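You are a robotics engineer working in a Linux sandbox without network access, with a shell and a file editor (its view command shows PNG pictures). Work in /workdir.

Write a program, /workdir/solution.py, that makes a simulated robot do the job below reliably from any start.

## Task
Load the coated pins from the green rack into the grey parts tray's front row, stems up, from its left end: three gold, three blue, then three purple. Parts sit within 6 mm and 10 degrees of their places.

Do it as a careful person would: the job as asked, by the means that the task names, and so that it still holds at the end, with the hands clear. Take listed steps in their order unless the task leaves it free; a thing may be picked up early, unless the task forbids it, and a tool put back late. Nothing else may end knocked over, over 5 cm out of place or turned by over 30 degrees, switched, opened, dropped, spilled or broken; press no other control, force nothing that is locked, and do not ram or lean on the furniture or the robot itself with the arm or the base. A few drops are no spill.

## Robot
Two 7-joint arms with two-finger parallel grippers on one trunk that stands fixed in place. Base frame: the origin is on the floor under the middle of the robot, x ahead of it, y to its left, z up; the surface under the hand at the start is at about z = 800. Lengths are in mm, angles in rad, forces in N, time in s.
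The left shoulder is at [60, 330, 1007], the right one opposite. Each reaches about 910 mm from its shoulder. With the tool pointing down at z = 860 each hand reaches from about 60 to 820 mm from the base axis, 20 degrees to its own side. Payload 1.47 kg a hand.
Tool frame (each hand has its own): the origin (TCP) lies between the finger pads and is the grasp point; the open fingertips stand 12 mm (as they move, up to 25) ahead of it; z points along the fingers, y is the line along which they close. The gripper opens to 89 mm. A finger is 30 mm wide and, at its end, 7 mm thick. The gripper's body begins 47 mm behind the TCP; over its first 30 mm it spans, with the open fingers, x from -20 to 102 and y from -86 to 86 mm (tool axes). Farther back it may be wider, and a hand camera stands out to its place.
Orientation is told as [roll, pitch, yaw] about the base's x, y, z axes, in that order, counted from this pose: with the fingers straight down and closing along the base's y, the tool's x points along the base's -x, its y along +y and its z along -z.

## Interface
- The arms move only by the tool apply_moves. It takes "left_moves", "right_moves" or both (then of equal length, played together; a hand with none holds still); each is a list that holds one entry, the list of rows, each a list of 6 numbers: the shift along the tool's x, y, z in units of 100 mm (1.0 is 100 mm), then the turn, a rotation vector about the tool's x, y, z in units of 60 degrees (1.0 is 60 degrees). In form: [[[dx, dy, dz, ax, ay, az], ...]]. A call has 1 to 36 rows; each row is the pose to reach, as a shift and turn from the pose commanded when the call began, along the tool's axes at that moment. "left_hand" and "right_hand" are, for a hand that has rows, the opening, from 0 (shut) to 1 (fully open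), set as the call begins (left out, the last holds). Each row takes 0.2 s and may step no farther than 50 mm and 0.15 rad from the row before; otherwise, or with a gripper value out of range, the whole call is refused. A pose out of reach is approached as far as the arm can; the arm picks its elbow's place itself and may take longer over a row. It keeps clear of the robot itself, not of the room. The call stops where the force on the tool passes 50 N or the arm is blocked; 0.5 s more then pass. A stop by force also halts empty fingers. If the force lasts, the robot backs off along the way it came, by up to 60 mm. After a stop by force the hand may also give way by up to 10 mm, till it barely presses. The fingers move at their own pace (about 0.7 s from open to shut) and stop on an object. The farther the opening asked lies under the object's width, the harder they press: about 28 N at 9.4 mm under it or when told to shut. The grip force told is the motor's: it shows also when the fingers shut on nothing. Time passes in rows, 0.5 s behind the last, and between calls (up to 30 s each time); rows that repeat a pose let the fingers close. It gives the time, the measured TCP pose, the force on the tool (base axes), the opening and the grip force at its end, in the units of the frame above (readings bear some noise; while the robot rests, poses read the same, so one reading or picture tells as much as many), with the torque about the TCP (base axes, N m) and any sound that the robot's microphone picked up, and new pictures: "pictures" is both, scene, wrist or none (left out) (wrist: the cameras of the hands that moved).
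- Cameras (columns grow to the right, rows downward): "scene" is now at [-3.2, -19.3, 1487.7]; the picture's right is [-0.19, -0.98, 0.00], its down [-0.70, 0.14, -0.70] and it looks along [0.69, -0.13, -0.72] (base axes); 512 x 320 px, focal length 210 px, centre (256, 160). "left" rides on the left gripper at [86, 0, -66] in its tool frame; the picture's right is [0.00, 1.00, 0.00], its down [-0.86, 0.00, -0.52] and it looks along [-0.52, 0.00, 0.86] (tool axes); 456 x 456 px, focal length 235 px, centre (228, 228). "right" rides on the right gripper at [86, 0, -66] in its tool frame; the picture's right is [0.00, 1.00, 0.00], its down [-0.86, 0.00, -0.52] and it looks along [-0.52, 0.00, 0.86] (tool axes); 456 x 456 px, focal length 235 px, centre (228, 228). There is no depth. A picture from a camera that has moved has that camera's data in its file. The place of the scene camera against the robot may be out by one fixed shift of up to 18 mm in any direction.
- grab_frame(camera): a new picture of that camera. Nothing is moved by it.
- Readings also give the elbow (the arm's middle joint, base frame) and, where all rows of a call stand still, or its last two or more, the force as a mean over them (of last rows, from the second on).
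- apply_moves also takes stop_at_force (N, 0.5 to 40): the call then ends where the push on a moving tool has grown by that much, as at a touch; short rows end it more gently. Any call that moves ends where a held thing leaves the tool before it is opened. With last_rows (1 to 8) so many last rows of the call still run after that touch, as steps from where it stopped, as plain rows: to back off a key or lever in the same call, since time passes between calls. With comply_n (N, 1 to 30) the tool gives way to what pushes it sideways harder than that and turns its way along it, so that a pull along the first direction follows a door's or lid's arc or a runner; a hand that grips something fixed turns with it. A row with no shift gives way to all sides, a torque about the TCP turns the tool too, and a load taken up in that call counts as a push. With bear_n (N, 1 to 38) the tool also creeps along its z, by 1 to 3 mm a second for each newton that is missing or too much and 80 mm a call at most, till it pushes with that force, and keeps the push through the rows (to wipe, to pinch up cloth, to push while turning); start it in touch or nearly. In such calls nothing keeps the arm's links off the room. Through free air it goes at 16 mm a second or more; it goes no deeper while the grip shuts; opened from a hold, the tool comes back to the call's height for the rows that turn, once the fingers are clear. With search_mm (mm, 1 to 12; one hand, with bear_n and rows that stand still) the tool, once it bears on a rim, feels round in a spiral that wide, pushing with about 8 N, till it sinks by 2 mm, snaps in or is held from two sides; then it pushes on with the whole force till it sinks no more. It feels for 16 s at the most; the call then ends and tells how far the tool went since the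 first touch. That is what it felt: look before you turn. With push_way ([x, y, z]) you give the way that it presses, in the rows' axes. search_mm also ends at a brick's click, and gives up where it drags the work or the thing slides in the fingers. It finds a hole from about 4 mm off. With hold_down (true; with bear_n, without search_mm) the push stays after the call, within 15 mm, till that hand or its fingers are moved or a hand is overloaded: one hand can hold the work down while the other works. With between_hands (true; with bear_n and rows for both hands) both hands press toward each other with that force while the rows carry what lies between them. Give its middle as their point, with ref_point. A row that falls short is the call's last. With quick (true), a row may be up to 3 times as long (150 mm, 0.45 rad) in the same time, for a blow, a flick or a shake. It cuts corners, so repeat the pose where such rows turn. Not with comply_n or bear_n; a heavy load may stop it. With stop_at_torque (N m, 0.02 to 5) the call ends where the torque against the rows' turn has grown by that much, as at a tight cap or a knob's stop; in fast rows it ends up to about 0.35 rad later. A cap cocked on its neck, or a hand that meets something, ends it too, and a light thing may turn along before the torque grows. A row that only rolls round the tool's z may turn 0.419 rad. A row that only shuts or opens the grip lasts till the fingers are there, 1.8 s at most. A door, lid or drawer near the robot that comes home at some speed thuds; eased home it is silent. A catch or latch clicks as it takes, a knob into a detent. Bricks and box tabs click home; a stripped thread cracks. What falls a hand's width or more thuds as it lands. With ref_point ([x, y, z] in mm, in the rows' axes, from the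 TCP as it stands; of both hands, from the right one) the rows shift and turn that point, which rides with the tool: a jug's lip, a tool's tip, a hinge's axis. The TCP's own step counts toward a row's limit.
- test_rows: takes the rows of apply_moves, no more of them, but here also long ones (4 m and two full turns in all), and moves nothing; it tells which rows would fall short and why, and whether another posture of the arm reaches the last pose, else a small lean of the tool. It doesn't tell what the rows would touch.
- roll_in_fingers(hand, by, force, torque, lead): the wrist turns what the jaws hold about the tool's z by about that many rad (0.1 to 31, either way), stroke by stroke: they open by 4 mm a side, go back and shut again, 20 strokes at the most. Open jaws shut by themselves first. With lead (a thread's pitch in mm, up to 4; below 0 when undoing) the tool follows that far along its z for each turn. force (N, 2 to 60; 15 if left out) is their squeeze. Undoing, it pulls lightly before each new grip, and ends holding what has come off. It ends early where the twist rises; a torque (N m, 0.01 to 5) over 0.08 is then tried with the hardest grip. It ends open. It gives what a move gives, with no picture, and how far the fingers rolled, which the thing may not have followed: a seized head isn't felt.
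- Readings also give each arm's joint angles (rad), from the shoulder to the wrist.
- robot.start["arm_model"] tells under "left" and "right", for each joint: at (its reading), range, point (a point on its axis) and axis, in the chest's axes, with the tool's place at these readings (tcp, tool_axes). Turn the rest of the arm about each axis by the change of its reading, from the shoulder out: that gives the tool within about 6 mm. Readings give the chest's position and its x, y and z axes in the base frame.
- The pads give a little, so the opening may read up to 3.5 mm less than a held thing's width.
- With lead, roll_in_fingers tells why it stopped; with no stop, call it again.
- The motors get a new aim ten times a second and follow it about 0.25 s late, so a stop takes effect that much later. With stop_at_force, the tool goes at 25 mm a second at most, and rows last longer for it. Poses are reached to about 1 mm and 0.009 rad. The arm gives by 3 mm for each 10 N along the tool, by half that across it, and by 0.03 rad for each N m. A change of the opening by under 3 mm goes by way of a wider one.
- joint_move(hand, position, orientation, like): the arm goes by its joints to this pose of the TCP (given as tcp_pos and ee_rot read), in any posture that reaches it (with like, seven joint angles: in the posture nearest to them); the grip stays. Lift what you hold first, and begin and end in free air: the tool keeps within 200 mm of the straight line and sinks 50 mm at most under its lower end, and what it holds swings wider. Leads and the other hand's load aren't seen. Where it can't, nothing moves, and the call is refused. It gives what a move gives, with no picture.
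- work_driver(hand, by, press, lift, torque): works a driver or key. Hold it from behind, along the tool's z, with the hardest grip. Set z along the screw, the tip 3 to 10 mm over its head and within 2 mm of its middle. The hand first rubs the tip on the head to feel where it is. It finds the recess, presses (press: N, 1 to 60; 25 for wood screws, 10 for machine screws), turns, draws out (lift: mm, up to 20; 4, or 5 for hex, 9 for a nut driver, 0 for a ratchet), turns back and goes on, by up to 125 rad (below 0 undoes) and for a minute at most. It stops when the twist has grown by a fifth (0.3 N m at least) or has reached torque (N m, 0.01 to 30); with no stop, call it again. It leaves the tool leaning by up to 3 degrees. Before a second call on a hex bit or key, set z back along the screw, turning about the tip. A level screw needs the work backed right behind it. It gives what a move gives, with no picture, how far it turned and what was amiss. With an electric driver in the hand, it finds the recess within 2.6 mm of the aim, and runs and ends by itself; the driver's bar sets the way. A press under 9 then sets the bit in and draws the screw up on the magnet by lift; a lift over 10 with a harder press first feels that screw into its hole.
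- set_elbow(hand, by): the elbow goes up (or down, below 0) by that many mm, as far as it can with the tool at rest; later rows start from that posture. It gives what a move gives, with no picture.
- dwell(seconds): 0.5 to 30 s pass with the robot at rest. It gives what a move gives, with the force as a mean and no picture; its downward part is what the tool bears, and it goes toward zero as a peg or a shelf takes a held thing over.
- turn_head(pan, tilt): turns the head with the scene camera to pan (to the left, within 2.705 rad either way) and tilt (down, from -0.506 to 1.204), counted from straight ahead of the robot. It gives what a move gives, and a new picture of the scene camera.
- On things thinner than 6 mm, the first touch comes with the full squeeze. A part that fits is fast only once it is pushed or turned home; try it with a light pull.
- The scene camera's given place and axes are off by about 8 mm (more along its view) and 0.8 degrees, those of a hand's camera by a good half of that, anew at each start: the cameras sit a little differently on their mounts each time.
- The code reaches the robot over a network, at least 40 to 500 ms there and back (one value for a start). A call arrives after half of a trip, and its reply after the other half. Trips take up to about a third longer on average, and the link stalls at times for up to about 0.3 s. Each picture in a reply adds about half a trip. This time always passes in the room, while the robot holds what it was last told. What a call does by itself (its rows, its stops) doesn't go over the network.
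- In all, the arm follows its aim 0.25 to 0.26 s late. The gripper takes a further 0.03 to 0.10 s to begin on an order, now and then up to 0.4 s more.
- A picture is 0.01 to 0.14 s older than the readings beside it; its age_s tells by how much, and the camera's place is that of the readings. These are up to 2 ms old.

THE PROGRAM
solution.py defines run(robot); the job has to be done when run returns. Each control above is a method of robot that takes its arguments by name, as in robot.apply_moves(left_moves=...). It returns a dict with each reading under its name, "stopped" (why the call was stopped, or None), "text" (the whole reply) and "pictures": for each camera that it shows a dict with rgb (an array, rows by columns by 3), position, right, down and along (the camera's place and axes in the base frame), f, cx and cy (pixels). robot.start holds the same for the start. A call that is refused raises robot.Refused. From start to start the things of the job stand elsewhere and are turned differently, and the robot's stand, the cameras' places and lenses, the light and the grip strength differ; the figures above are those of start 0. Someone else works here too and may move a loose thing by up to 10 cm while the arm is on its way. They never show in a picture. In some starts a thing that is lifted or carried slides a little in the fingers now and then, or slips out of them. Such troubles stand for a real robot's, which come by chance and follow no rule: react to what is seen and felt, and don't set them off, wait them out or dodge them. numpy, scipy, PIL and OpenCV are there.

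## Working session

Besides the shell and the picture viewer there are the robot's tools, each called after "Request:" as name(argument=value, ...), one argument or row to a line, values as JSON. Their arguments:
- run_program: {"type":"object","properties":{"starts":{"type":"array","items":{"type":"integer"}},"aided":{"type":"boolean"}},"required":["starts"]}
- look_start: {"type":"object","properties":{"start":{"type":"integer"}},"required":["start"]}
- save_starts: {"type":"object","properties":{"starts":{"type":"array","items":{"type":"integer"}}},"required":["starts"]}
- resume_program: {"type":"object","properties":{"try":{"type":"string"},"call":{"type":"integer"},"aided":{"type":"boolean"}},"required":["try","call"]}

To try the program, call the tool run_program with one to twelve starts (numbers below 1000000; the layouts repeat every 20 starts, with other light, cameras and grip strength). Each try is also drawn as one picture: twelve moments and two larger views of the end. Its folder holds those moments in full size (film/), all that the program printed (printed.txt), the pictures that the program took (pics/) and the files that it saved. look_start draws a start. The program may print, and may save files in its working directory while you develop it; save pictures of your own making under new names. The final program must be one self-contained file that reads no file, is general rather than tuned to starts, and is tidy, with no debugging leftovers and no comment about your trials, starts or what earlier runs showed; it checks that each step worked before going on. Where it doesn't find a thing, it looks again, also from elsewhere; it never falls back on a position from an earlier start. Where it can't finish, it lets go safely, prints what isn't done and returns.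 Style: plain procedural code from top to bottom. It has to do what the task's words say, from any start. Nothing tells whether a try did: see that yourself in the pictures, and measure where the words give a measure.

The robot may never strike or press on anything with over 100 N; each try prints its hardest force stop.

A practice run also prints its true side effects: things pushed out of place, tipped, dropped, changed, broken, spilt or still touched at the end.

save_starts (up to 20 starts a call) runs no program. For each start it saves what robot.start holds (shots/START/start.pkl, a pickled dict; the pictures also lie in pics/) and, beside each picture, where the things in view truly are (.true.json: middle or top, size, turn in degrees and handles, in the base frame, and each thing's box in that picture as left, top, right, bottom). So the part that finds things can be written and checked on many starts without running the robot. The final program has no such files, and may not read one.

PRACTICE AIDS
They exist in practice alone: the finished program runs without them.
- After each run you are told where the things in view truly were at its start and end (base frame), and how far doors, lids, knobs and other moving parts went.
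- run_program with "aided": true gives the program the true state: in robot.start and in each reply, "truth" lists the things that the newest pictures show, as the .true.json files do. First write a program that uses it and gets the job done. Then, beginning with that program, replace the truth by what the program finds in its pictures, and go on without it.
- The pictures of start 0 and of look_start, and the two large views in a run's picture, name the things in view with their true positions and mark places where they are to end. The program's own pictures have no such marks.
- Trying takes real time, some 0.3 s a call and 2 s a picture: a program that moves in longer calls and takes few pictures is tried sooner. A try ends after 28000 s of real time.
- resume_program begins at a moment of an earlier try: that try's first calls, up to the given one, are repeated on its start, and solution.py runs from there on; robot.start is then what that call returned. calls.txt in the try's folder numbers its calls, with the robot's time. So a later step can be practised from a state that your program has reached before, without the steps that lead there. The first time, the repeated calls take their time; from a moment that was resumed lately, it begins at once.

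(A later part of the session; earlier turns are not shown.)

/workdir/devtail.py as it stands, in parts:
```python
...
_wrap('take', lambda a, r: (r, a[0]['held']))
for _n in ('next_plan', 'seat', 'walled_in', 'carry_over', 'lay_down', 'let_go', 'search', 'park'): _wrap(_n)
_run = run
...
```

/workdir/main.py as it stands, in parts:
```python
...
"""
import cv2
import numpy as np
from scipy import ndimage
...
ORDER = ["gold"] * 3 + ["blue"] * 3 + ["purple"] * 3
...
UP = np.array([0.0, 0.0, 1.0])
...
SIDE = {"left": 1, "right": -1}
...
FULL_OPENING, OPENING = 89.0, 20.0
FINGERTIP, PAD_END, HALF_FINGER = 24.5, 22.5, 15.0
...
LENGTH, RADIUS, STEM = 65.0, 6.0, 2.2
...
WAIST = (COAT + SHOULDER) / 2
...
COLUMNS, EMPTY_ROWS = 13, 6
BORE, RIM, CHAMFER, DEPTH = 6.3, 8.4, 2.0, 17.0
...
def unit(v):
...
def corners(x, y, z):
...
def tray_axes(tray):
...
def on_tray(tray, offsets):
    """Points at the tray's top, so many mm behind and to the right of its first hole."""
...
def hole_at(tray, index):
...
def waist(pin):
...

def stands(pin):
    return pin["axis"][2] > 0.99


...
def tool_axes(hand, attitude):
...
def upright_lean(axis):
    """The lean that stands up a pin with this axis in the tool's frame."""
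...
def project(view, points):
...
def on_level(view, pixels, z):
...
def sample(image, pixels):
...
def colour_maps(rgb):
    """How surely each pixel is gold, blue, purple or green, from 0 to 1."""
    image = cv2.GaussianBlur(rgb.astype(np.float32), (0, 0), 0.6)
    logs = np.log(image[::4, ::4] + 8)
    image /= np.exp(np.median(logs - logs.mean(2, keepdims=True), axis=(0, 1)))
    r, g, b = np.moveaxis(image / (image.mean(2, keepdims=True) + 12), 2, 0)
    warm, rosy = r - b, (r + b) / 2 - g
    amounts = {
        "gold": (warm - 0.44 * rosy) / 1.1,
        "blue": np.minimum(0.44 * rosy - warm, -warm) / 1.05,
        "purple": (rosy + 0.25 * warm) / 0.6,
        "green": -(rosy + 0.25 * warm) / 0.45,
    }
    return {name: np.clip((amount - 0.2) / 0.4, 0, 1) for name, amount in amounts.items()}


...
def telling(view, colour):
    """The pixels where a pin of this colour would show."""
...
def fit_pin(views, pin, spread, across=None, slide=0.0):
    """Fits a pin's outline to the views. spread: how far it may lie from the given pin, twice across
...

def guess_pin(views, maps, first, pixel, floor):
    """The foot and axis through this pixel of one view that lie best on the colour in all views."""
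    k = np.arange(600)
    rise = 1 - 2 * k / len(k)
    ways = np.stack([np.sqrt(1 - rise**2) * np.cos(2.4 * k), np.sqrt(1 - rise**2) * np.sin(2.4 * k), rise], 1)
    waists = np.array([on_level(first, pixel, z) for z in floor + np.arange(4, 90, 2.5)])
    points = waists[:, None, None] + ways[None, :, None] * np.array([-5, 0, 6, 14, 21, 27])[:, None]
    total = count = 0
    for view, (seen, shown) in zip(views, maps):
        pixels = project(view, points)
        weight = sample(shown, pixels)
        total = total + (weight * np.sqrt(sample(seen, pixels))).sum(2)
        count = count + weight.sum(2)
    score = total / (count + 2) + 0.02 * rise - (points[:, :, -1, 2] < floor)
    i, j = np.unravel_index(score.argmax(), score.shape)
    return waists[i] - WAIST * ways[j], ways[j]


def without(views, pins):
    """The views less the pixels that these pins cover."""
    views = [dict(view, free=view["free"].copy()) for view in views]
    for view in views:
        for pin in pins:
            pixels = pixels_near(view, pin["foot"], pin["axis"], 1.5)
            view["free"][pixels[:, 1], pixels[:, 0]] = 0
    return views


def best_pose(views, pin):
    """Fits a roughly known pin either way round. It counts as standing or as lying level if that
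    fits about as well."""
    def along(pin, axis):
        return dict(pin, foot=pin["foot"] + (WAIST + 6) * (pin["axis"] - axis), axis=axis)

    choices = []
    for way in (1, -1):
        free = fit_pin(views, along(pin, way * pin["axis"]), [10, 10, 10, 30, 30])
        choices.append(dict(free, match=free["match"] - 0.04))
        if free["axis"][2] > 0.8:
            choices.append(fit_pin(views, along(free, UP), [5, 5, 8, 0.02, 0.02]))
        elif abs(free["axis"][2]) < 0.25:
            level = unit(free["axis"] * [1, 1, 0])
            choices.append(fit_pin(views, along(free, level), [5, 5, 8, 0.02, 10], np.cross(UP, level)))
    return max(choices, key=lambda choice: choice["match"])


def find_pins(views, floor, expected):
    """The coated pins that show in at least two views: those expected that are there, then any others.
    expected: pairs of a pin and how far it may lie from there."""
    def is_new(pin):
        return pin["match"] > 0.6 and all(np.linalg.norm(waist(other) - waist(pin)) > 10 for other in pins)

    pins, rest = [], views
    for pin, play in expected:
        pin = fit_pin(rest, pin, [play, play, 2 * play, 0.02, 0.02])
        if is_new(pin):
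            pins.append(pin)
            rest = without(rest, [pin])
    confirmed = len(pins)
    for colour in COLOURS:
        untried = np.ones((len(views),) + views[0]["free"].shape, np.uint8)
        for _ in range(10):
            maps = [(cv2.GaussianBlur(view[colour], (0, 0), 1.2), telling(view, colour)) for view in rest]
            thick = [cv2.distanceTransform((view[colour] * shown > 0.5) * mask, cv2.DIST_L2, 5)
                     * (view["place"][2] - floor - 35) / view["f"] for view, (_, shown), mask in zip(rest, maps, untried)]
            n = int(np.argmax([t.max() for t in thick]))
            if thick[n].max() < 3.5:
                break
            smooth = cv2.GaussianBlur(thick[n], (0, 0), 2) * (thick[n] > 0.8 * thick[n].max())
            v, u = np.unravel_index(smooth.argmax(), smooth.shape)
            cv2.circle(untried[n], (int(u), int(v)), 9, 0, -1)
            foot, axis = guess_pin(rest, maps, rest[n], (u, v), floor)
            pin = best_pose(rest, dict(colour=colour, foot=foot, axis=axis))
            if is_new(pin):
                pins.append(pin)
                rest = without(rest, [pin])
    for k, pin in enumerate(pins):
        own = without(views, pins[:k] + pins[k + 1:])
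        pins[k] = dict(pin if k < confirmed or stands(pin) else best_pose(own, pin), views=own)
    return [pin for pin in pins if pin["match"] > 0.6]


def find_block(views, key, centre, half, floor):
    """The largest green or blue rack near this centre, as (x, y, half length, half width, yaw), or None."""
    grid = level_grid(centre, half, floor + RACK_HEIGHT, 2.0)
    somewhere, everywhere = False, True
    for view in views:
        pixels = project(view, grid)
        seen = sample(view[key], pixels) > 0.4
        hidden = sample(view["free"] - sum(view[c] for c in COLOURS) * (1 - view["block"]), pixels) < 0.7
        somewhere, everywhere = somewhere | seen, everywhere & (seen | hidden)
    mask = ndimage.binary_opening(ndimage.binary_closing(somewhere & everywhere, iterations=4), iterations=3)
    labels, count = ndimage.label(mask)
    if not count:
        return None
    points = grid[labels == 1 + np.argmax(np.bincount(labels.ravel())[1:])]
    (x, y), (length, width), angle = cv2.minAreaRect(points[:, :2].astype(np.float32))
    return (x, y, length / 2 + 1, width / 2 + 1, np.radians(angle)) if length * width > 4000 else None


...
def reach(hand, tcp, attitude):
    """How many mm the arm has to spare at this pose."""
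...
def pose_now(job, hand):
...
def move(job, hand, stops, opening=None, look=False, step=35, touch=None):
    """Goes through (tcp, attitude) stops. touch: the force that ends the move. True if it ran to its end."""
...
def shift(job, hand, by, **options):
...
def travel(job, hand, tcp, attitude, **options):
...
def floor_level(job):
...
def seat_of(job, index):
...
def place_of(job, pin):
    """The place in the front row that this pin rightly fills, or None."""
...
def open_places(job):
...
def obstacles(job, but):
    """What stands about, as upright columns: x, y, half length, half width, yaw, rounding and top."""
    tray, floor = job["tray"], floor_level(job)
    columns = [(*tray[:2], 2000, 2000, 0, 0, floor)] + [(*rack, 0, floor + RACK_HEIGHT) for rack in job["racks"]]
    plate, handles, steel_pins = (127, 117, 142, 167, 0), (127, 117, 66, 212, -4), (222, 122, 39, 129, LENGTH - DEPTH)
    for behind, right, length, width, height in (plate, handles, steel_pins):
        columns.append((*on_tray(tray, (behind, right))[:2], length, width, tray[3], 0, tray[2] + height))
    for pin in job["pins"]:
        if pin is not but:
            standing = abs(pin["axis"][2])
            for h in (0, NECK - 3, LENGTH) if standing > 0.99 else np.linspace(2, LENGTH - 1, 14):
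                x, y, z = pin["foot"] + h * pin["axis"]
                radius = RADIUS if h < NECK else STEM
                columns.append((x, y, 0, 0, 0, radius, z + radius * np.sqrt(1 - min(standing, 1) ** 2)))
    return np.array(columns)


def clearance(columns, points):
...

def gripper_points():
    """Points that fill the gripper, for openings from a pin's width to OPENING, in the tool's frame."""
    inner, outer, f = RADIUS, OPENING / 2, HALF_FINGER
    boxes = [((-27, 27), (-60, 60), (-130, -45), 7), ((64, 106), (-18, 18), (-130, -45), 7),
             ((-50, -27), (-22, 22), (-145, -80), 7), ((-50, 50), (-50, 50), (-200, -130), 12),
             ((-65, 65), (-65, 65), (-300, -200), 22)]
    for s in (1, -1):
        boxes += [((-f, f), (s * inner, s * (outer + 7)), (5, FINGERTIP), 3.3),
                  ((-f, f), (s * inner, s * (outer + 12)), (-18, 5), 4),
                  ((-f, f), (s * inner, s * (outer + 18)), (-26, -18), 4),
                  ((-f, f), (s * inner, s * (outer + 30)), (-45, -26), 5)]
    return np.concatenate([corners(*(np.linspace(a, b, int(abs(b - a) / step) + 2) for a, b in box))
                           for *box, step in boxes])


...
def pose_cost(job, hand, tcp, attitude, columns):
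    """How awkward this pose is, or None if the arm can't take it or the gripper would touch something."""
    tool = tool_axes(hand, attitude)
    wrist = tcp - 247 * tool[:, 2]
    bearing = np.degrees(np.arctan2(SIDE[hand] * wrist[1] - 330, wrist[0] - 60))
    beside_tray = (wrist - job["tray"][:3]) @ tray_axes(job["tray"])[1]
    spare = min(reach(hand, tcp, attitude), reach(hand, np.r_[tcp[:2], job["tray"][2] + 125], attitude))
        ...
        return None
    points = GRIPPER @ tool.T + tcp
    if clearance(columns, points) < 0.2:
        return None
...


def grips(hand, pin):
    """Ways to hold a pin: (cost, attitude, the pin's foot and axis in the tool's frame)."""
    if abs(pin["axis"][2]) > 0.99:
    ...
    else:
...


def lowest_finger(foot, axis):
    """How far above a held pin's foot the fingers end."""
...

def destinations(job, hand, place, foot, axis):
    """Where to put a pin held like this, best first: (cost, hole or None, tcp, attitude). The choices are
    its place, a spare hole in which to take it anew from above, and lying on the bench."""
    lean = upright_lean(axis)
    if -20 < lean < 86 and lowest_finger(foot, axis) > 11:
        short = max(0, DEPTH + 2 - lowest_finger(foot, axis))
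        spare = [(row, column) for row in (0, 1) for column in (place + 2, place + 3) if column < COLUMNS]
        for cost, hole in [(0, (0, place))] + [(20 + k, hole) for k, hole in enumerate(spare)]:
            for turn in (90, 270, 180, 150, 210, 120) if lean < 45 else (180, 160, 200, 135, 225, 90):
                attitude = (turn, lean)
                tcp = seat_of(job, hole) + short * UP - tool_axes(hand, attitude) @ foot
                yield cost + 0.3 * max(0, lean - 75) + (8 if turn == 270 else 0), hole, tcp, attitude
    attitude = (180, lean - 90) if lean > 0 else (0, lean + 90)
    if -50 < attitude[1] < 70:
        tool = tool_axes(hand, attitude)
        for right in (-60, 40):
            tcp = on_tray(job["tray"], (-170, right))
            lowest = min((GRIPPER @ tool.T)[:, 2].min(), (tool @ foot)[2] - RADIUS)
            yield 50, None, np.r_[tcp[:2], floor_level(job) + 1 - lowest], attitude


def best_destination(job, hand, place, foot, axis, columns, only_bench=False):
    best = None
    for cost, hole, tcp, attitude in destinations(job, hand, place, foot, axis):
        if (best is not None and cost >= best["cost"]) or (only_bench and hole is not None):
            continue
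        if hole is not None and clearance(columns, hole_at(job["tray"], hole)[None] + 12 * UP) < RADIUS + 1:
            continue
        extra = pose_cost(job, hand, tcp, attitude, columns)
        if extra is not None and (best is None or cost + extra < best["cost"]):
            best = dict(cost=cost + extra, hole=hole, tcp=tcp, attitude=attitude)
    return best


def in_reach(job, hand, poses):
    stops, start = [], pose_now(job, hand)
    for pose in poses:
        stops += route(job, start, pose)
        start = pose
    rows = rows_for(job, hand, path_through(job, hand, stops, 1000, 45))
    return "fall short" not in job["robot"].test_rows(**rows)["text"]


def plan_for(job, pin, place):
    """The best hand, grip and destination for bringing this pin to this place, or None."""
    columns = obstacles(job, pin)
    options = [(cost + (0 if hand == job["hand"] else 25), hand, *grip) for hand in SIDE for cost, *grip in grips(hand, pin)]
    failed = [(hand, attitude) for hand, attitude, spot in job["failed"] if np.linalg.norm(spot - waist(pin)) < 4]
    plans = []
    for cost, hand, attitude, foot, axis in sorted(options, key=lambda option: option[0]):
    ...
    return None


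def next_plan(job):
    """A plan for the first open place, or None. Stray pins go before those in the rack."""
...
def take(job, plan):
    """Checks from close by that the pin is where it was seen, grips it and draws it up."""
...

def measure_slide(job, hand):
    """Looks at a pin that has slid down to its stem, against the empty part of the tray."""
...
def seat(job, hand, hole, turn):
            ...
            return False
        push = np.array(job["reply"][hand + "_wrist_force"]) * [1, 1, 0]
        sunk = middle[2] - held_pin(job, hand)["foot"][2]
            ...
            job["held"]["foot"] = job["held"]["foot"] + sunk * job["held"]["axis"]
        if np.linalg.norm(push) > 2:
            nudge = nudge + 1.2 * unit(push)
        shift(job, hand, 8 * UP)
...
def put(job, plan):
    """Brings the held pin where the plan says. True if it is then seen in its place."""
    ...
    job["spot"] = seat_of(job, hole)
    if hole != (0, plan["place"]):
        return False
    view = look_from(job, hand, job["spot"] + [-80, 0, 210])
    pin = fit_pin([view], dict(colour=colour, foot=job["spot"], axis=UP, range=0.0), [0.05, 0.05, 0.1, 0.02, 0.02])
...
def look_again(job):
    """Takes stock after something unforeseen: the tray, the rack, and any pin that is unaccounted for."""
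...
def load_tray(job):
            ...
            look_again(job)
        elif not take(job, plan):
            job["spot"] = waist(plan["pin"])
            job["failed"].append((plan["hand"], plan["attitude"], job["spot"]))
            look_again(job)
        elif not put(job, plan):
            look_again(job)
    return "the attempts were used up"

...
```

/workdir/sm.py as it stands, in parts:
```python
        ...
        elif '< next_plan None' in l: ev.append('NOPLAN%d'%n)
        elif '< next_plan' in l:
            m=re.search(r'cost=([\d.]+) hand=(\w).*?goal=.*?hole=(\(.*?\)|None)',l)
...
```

View /workdir/m.png

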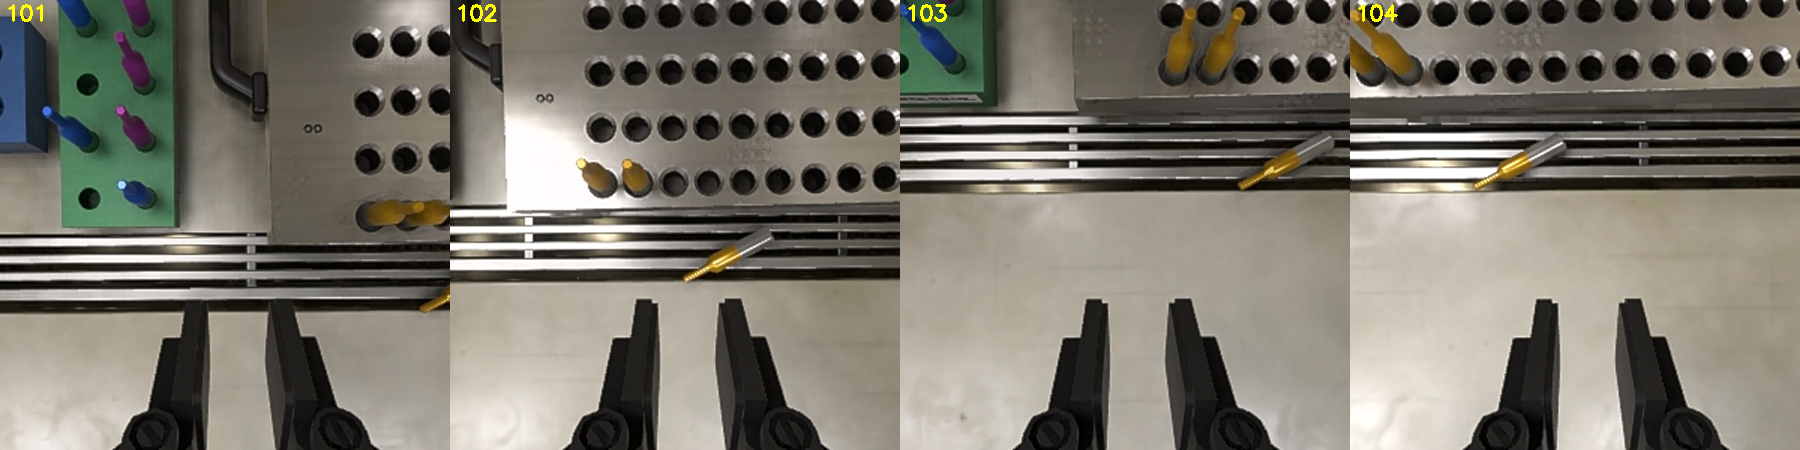

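```bash
cd /workdir && python3 - <<'E'
p1=open('p1.py').read(); p2=open('p2.py').read(); p3=open('p3.py').read()
p1=p1.replace('''    """How surely each pixel is gold, blue, purple or green, from 0 to 1."""''','''    """How surely each pixel is gold, blue, purple or green, from 0 to 1. Wide yellow stains don't count."""''')
p1=p1.replace('''    return {name: np.clip((amount''','''    stain = cv2.morphologyEx(cv2.GaussianBlur(amounts["gold"], (0, 0), 2), cv2.MORPH_OPEN, np.ones((41, 41)))
    amounts["gold"] -= np.maximum(stain, 0)
    return {name: np.clip((amount''')
old=p1[p1.index('def guess_pin'):p1.index('def without')]
new='''def guess_pins(views, colour, first, pixel, floor):
    """An upright, a level and a leaning pin through this pixel of one view, each as it lies best on the
    colour in all views."""
    k = np.arange(600)
    rise = 1 - 2 * k / len(k)
    ways = np.stack([np.sqrt(1 - rise**2) * np.cos(2.4 * k), np.sqrt(1 - rise**2) * np.sin(2.4 * k), rise], 1)
    waists = np.array([on_level(first, pixel, z) for z in floor + np.arange(4, 90, 2.5)])
    points = waists[:, None, None] + ways[None, :, None] * np.array([-5, 0, 6, 14, 21, 27])[:, None]
    total = count = 0
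    for view in views:
        pixels = project(view, points)
        weight = sample(telling(view, colour), pixels)
        total = total + (weight * np.sqrt(sample(cv2.GaussianBlur(view[colour], (0, 0), 1.2), pixels))).sum(2)
        count = count + weight.sum(2)
    score = total / (count + 2) - (waists[:, 2:] - WAIST * np.abs(rise) < floor - 3)
    for band in (rise > 0.95, np.abs(rise) < 0.2, (np.abs(rise) > 0.2) & (rise < 0.95)):
        i, j = np.unravel_index(np.where(band, score, -9).argmax(), score.shape)
        yield dict(colour=colour, foot=waists[i] - WAIST * ways[j], axis=ways[j])


'''
p1=p1.replace(old,new)
old=p1[p1.index('def best_pose'):p1.index('def find_pins')]
new='''def best_pose(views, guesses, floor):
    """The best fit from these guesses, each taken either way round. A pin counts as standing or as
    lying level if that fits about as well."""
    def along(pin, axis):
        return dict(pin, foot=pin["foot"] + (WAIST + 6) * (pin["axis"] - axis), axis=axis)

    best = dict(match=0.0)
    for guess, way in itertools.product(guesses, (1, -1)):
        free = fit_pin(views, along(guess, way * guess["axis"]), [10, 10, 10, 30, 30])
        choices = [dict(free, match=free["match"] - 0.04)]
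        if free["axis"][2] > 0.8:
            choices.append(fit_pin(views, along(free, UP), [5, 5, 8, 0.02, 0.02]))
        elif abs(free["axis"][2]) < 0.25:
            level = unit(free["axis"] * [1, 1, 0])
            choices.append(fit_pin(views, along(free, level), [5, 5, 8, 0.02, 10], np.cross(UP, level)))
        for pin in choices:
            if pin["match"] > best["match"] and line_of(pin)[:, 2].min() > floor - 3:
                best = pin
        if best["match"] > 0.76 and stands(best):
            break
    return best


'''
p1=p1.replace(old,new)
p1=p1.replace('''            maps = [(cv2.GaussianBlur(view[colour], (0, 0), 1.2), telling(view, colour)) for view in rest]
            thick = [cv2.distanceTransform((view[colour] * shown > 0.5) * mask, cv2.DIST_L2, 5)
                     * (view["place"][2] - floor - 35) / view["f"] for view, (_, shown), mask in zip(rest, maps, untried)]
''','''            thick = [cv2.distanceTransform((view[colour] * telling(view, colour) > 0.5) * mask, cv2.DIST_L2, 5)
                     * (view["place"][2] - floor - 35) / view["f"] for view, mask in zip(rest, untried)]
''')
p1=p1.replace('''            foot, axis = guess_pin(rest, maps, rest[n], (u, v), floor)
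            pin = best_pose(rest, dict(colour=colour, foot=foot, axis=axis))
''','''            pin = best_pose(rest, guess_pins(rest, colour, rest[n], (u, v), floor), floor)
''')
old=p1[p1.index('    for k, pin in enumerate(pins):\n        own'):p1.index('def find_block')]
new='''    refitted = []
    for k, pin in enumerate(pins):
        own = without(views, pins[:k] + pins[k + 1:])
        refitted.append(dict(pin if k < confirmed or stands(pin) else best_pose(own, [pin], floor), views=own))
    return [pin for pin in refitted if pin["match"] > 0.6]


'''
p1=p1.replace(old,new)
p1=p1.replace('''def stands(pin):''','''def line_of(pin):
    """Points along a pin's axis, from its foot to its tip."""
    return pin["foot"] + np.outer(np.linspace(0, LENGTH, 14), pin["axis"])


def stands(pin):''')
p1=p1.replace('import cv2\n','import itertools\n\nimport cv2\n')

# planning
p2=p2.replace('(127, 117, 66, 212, -4)','(127, 117, 70, 206, -4)')
old=p2[p2.index('def gripper_points'):p2.index('def grips')]
new='''def gripper_points(inner, outer):
    """Points that fill the gripper while each finger is from inner to outer mm off the middle, in the tool's frame."""
    f = HALF_FINGER
    boxes = [((-27, 27), (-60, 60), (-130, -45), 7), ((64, 106), (-18, 18), (-130, -45), 7),
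             ((-50, -27), (-22, 22), (-145, -80), 7), ((-50, 50), (-50, 50), (-200, -130), 12),
             ((-65, 65), (-65, 65), (-300, -200), 22)]
    for s in (1, -1):
        boxes += [((-f, f), (s * inner, s * (outer + 7)), (5, FINGERTIP), 3.3),
                  ((-f, f), (s * inner, s * (outer + 12)), (-18, 5), 4),
                  ((-f, f), (s * inner, s * (outer + 18)), (-26, -18), 4),
                  ((-f, f), (s * inner, s * (outer + 30)), (-45, -26), 5)]
    return np.concatenate([corners(*(np.linspace(a, b, int(abs(b - a) / step) + 2) for a, b in box))
                           for *box, step in boxes])


GRIPPING, SHUT = gripper_points(RADIUS, OPENING / 2), gripper_points(0, 0)


def pose_cost(job, hand, tcp, attitude, columns, shape=GRIPPING):
    """How awkward this pose is, or None if the arm can't take it or the gripper would touch something."""
    tool = tool_axes(hand, attitude)
    wrist = tcp - 247 * tool[:, 2]
    bearing = np.degrees(np.arctan2(SIDE[hand] * wrist[1] - 330, wrist[0] - 60))
    beside_tray = (wrist - job["tray"][:3]) @ tray_axes(job["tray"])[1]
    spare = min(reach(hand, tcp, attitude), reach(hand, np.r_[tcp[:2], job["tray"][2] + 125], attitude))
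    if spare < 12 or not -10 < attitude[0] - bearing < 320 or not -480 < beside_tray < 300:
        return None
    points = shape @ tool.T + tcp
    if clearance(columns, points[::17]) < 0.2 or clearance(columns, points) < 0.2:
        return None
    return 2 * max(0, 4 - clearance(columns, points + 4 * UP)) + 0.3 * max(0, 30 - spare)


'''
p2=p2.replace(old,new).replace('GRIPPER @','GRIPPING @')
old=p2[p2.index('def destinations'):p2.index('def in_reach')]
new='''def destinations(job, hand, place, foot, axis):
    """Where to put a pin held like this, best first: (cost, hole or None, tcp, attitude). The choices are
    its place, a spare hole in which to take it anew from above, and lying on the bench."""
    lean = upright_lean(axis)
    if place is None:
        holes = [(0, (2, column)) for column in range(0, COLUMNS, 2)]
    else:
        holes = [(0, (0, place))] + [(20 + 2 * row + k, (row, place + 2 + k)) for row in (0, 1) for k in (0, 1)]
    if -20 < lean < 86 and lowest_finger(foot, axis) > 11:
        short = max(0, DEPTH + 2 - lowest_finger(foot, axis))
        for cost, hole in holes:
            for turn in (90, 270, 180, 150, 210, 120) if lean < 45 else (180, 160, 200, 135, 225, 90):
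                attitude = (turn, lean)
                tcp = seat_of(job, hole) + short * UP - tool_axes(hand, attitude) @ foot
                yield cost + 0.3 * max(0, lean - 75) + (8 if turn == 270 else 0), hole, tcp, attitude
    attitude = (180, lean - 90) if lean > 0 else (0, lean + 90)
    if -50 < attitude[1] < 70:
        tool = tool_axes(hand, attitude)
        for right in (-60, 40):
            tcp = on_tray(job["tray"], (-170, right))
            lowest = min((GRIPPING @ tool.T)[:, 2].min(), (tool @ foot)[2] - RADIUS)
            yield 50, None, np.r_[tcp[:2], floor_level(job) + 1 - lowest], attitude


def best_destination(job, hand, place, foot, axis, columns, only_bench=False):
    best = None
    pins = columns[columns[:, 5] > 0]
    for cost, hole, tcp, attitude in destinations(job, hand, place, foot, axis):
        if (best is not None and cost >= best["cost"]) or (only_bench and hole is not None):
            continue
        if hole is not None and len(pins):
            gap = np.hypot(*(pins[:, :2] - hole_at(job["tray"], hole)[:2]).T) - pins[:, 5]
            if gap[pins[:, 6] > job["tray"][2]].min(initial=99) < (30 if place is None else RADIUS + 1):
                continue
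        extra = pose_cost(job, hand, tcp, attitude, columns)
        if extra is not None and (best is None or cost + extra < best["cost"]):
            best = dict(cost=cost + extra, hole=hole, tcp=tcp, attitude=attitude)
    return best


'''
p2=p2.replace(old,new)
p2=p2.replace('''    """The best hand, grip and destination for bringing this pin to this place, or None."""''','''    """The best hand, grip and destination for bringing this pin to this place (None: out of the way), or None."""''')
p2=p2.replace('''    failed = [(hand, attitude) for hand, attitude, spot in job["failed"] if np.linalg.norm(spot - waist(pin)) < 4]
''','''    failed = failed_on(job, pin)
''')
p2=p2.replace('''def plan_for(''','''def failed_on(job, pin):
    """The hands and attitudes that have failed on this pin where it is now."""
    return [(hand, attitude) for hand, attitude, spot in job["failed"] if np.linalg.norm(spot - waist(pin)) < 4]


def plan_for(''')
old=p2[p2.index('def next_plan'):]
new='''def pushes(hand, pin):
    """Ways to push a lying pin along itself with the shut fingers: (cost, tcp, attitude, stroke,
    points along the pin's axis as it should then lie)."""
    for way, veer, length in itertools.product((1, -1), (0, 20, -20, 35, -35), (40, 20)):
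        line = line_of(pin)[::way]
        ahead = unit((line[-1] - line[0]) * [1, 1, 0])
        aside = np.cross(UP, ahead)
        stroke = length * (np.cos(np.radians(veer)) * ahead + np.sin(np.radians(veer)) * aside)
        far_end = line[0] + (stroke @ ahead + np.sqrt(LENGTH**2 - (stroke @ aside) ** 2)) * ahead
        after = np.linspace(line[0] + stroke, far_end, len(line))[::way]
        heading = SIDE[hand] * np.degrees(np.arctan2(ahead[1], ahead[0]))
        for quarter, lean, side in itertools.product(range(-1, 6), (0, 15, 30), (0, 2, -2, 4, -4, 8, -8, 11, -11)):
            attitude = (heading + 90 * quarter, lean)
            if 45 < attitude[0] < 300 and (lean == 0 if quarter % 2 else abs(side) < 5):
                tips = corners((-HALF_FINGER, HALF_FINGER), (-7, 7), (FINGERTIP - RADIUS, FINGERTIP)) @ tool_axes(hand, attitude).T
                tcp = line[0] - (4 + (tips @ ahead).max()) * ahead + side * aside - (1 + tips[:, 2].min()) * UP
                yield 0.05 * abs(veer) + 0.1 * lean + 0.4 * abs(side) - 0.05 * length, tcp, attitude, stroke, after


def push_plan(job, pin):
    """The best push that brings a pin on the bench into the open, or toward the robot, or None."""
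    columns = obstacles(job, pin)
    walls = columns[columns[:, 6] > floor_level(job) + 2 * RADIUS]
    options = []
    for hand in SIDE:
        for cost, tcp, attitude, stroke, after in pushes(hand, pin):
            cost += 0.15 * stroke[0] - min(clearance(walls, after[3:8]), 25) + (0 if hand == job["hand"] else 25)
            if clearance(walls, np.r_[after, (after + line_of(pin)) / 2]) > 1:
                options.append((cost + 15 * failed_on(job, pin).count((hand, attitude)), hand, tcp, attitude, stroke))
    for _, hand, tcp, attitude, stroke in sorted(options, key=lambda option: option[0]):
        if (all(pose_cost(job, hand, tcp + part * stroke, attitude, columns, SHUT) is not None for part in (0, 1, 0.35, 0.7))
                and in_reach(job, hand, [(tcp, attitude), (tcp + stroke, attitude)])):
            return dict(hand=hand, pin=pin, tcp=tcp, attitude=attitude, stroke=stroke)
    return None


def clearing_plan(job, stray):
    """A plan that takes a standing pin beside this fallen one out of the way, or None."""
    def distance(pin):
        return np.linalg.norm((line_of(stray)[2:9] - pin["foot"])[:, :2], axis=1).min()

    for pin in sorted((pin for pin in job["pins"] if stands(pin) and distance(pin) < 30), key=distance):
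        plan = plan_for(job, pin, None)
        if plan is not None:
            return plan
    return None


def rescue_plan(job, pin, place):
    """A plan for a fallen pin: to grip it, or else to make room round it."""
    plan = plan_for(job, pin, place)
    if plan is not None and len(failed_on(job, pin)) < 2:
        return plan
    on_bench = line_of(pin)[:, 2].min() < floor_level(job) + 2 * RADIUS
    return (push_plan(job, pin) if on_bench else None) or clearing_plan(job, pin) or plan


def next_plan(job):
    """A plan for a fallen pin, else for the first open place, or None. Pins that stand outside the
    rack go before those in it."""
    places = open_places(job)
    for pin in job["pins"]:
        if not stands(pin) and sum(stands(other) and other["colour"] == pin["colour"] for other in job["pins"]) < 3:
            return rescue_plan(job, pin, next(place for place in places if ORDER[place] == pin["colour"]))
    rack = np.r_[job["racks"][0][:2], floor_level(job)]
    pins = [pin for pin in job["pins"] if stands(pin) and pin["colour"] == ORDER[places[0]] and place_of(job, pin) is None]
    for pin in sorted(pins, key=lambda pin: (np.linalg.norm(pin["foot"] - rack) < 90, pin["foot"][0])):
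        plan = plan_for(job, pin, places[0])
        if plan is not None:
            return plan
    return None
'''
p2=p2.replace(old,new)
p3=p3.replace('''def measure_slide''','''def push(job, plan):
    """Pushes a lying pin gently with the shut fingers. True if the stroke ran to its end."""
    hand, tcp, attitude = plan["hand"], plan["tcp"], plan["attitude"]
    done = travel(job, hand, tcp + 55 * UP, attitude, opening=0) and move(job, hand, [(tcp, attitude)], step=4, touch=4)
    if pose_now(job, hand)[0][2] < tcp[2] + 2.5:
        done = move(job, hand, [(np.r_[(tcp + plan["stroke"])[:2], pose_now(job, hand)[0][2]], attitude)], step=3, touch=4)
        shift(job, hand, -2 * unit(plan["stroke"]))
    shift(job, hand, 50 * UP, step=12)
    return done


def measure_slide''')
p3=p3.replace('push = np.array(','aside_force = np.array(').replace('''np.linalg.norm(push) > 2''','''np.linalg.norm(aside_force) > 2''').replace('unit(push)','unit(aside_force)')
p3=p3.replace('''    if hole != (0, plan["place"]):
        return False
''','''    if hole != (0, plan["place"]):
        return False
''')
p3=p3.replace('''        elif not take(job, plan):
            job["spot"] = waist(plan["pin"])
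            job["failed"].append((plan["hand"], plan["attitude"], job["spot"]))
            look_again(job)
        elif not put(job, plan):
            look_again(job)
''','''        elif not (push if "stroke" in plan else take)(job, plan):
            job["spot"] = waist(plan["pin"])
            job["failed"].append((plan["hand"], plan["attitude"], job["spot"]))
            look_again(job)
        elif "stroke" in plan:
            job["spot"] = waist(plan["pin"]) + plan["stroke"]
            look_again(job)
        elif not put(job, plan):
            look_again(job)
''')
for n,s in (('p1',p1),('p2',p2),('p3',p3)): open(n+'.py','w').write(s)
d=open('devtail.py').read().replace("('next_plan', ","('next_plan', 'push', ")
open('devtail.py','w').write(d)
s=open('sm.py').read().replace("        elif '< next_plan' in l:","        elif '< push' in l: ev.append('push%d%s'%(n,'X' if 'False' in l else ''))\n        elif '< next_plan' in l and 'place=None' in l: ev.append('clear%d'%n)\n        elif '< next_plan' in l:")
open('sm.py','w').write(s)
E
sh build.sh devtail.py; python3 t_sv.py runs/012_start16 90; python3 t_sv.py runs/012_start18 102;  python3 t_sv.py runs/012_start14 35;  python3 t_sv.py runs/012_start15 41; python3 t_sv.py runs/009_start0 11
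cat > t_pl.py <<'E'
import time,numpy as np, main
from main import *
main.in_reach=lambda *a:True
def mk(dx,dy,hand,placed,stray,c='gold',gone=None):
    tray=np.array([531.2+dx,-141.6+dy,840,np.radians(1)])
    job=dict(tray=tray,hand=hand,failed=[],racks=[(612+dx,4+dy,86,35,0),(615+dx,120+dy,38,62,0)],pins=[])
    rack=[('gold',544,21),('gold',612,21),('gold',680,21),('blue',544,-13),('blue',578,21),('blue',646,21),('purple',578,-13),('purple',612,-13),('purple',646,-13)]
    for k,(col,x,y) in enumerate(rack):
        if k<placed: job['pins'].append(dict(colour=col,foot=seat_of(job,(0,k)),axis=UP))
        elif k>placed: job['pins'].append(dict(colour=col,foot=np.array([x+dx,y+dy,808.]),axis=UP))
    ax=unit(np.array(stray[1],float))
    job['pins'].append(dict(colour=ORDER[placed],foot=np.array(stray[0],float)-32.5*ax,axis=ax))
    return job
def fmt(p):
    if p is None: return None
    return {k:(np.round(v,1).tolist() if k not in('hand','pin','goal','place') else (waist(v).round().tolist() if k=='pin' else (v['hole'],np.round(v['attitude']).tolist()) if k=='goal' else v)) for k,v in p.items()}
if __name__=='__main__':
  for a in [(50,150,'left',1,((681,199,806),(1,-.05,0))),(50,50,'right',1,((684,51,830),(.17,-1,0))),(50,150,'left',2,((797,178,806),(.82,-.57,0))),(50,50,'right',2,((593,5,806),(-1,.1,0))),(0,150,'left',2,((527,-33,846),(-.81,-.59,0))),(0,0,'right',5,((511,-200,806),(0.02,1,0)))]:
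    job=mk(*a); t=time.process_time(); p=next_plan(job); print(round(time.process_time()-t,1),fmt(p))
E
python3 t_pl.py
```

```text
90 40.8 g[797.3 177.7 806.2][ 82. -57.  -0.]0.84 b[695.4 170.9 841.1]0.94 b[627.3 171.1 840.4]0.94 p[695.3 137.1 841.7]0.77
102 28.6 g[580.8   8.1 855.5]0.79 g[581.1 -12.1 855.5]0.87 g[536.1 -67.1 805.4][-46.  89.  -0.]0.84 b[593.3 136.4 841.6]0.96 p[661.7 136.6 841.6]0.86 p[627.8 137.  840.3]0.85
35 13.7 g[580.5   6.7 855. ]0.92 g[729.7 171.3 840.1]0.93 g[682.6 199.2 807.2][100.  -6.  -0.]0.75 b[694.9 171.6 840.2]0.97 b[627.3 171.1 840.6]0.96 b[593.5 137.2 840.4]0.92 p[695.7 137.2 840.1]0.83 p[661.7 137.  840.2]0.81 p[627.6 137.  840.3]0.80
41 13.8 g[581.5 -90.6 855.4]0.90 g[683.8  50.2 832.3][ 16. -99.  -0.]0.90 g[730.1  72.3 841.3]0.91 b[696.1  72.3 841.4]0.95 b[628.1  72.1 842. ]0.95 b[594.3  38.3 841.2]0.89 p[662.   38.1 841.9]0.81 p[695.8  38.4 841. ]0.86 p[628.3  38.1 841.2]0.77
11 13.2 g[678.8  20.8 842. ]0.90 g[610.6  20.9 841.7]0.89 g[542.6  20.8 840.8]0.88 b[644.8  20.9 841.5]0.93 b[576.6  20.6 841.7]0.93 b[542.9 -13.3 840.7]0.91 p[644.8 -13.2 841.3]0.78 p[610.9 -13.3 841.4]0.77 p[576.9 -13.4 841.2]0.73
7.0 {'cost': 1.8, 'hand': 'left', 'pin': [696.0, 171.0, 842.0], 'place': None, 'foot': [6.0, 0.0, 44.0], 'tcp': [690.0, 171.0, 852.0], 'attitude': [180, 0], 'goal': ((2, 0), [150.0, 0.0])}
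5.8 {'cost': 13.8, 'hand': 'right', 'pin': [696.0, 37.0, 842.0], 'place': None, 'foot': [-29.2, 0.0, 48.9], 'tcp': [688.9, 37.0, 864.5], 'attitude': [180, 38], 'goal': ((2, 0), [90.0, 38.0])}
3.0 {'cost': 65.6, 'hand': 'left', 'pin': [798.0, 177.0, 806.0], 'place': 2, 'foot': [-31.6, 0.0, 13.0], 'tcp': [791.0, 182.2, 829.0], 'attitude': [145.2, 20.0], 'goal': (None, [180.0, 20.0])}
3.6 {'hand': 'right', 'pin': [592.0, 5.0, 806.0], 'tcp': [549.7, 9.3, 829.5], 'attitude': [95.7, 0.0], 'stroke': [15.2, -13.0, 0.0]}
1.3 {'cost': 18.2, 'hand': 'left', 'pin': [526.0, -34.0, 846.0], 'place': 2, 'foot': [-39.1, 0.0, 23.9], 'tcp': [520.1, -38.1, 866.4], 'attitude': [36.1, -5.0], 'goal': ((0, 2), [225.0, 85.0])}
4.1 {'hand': 'right', 'pin': [511.0, -199.0, 806.0], 'tcp': [499.1, -243.3, 829.5], 'attitude': [181.1, 0.0], 'stroke': [-22.3, 33.2, 0.0]}
```

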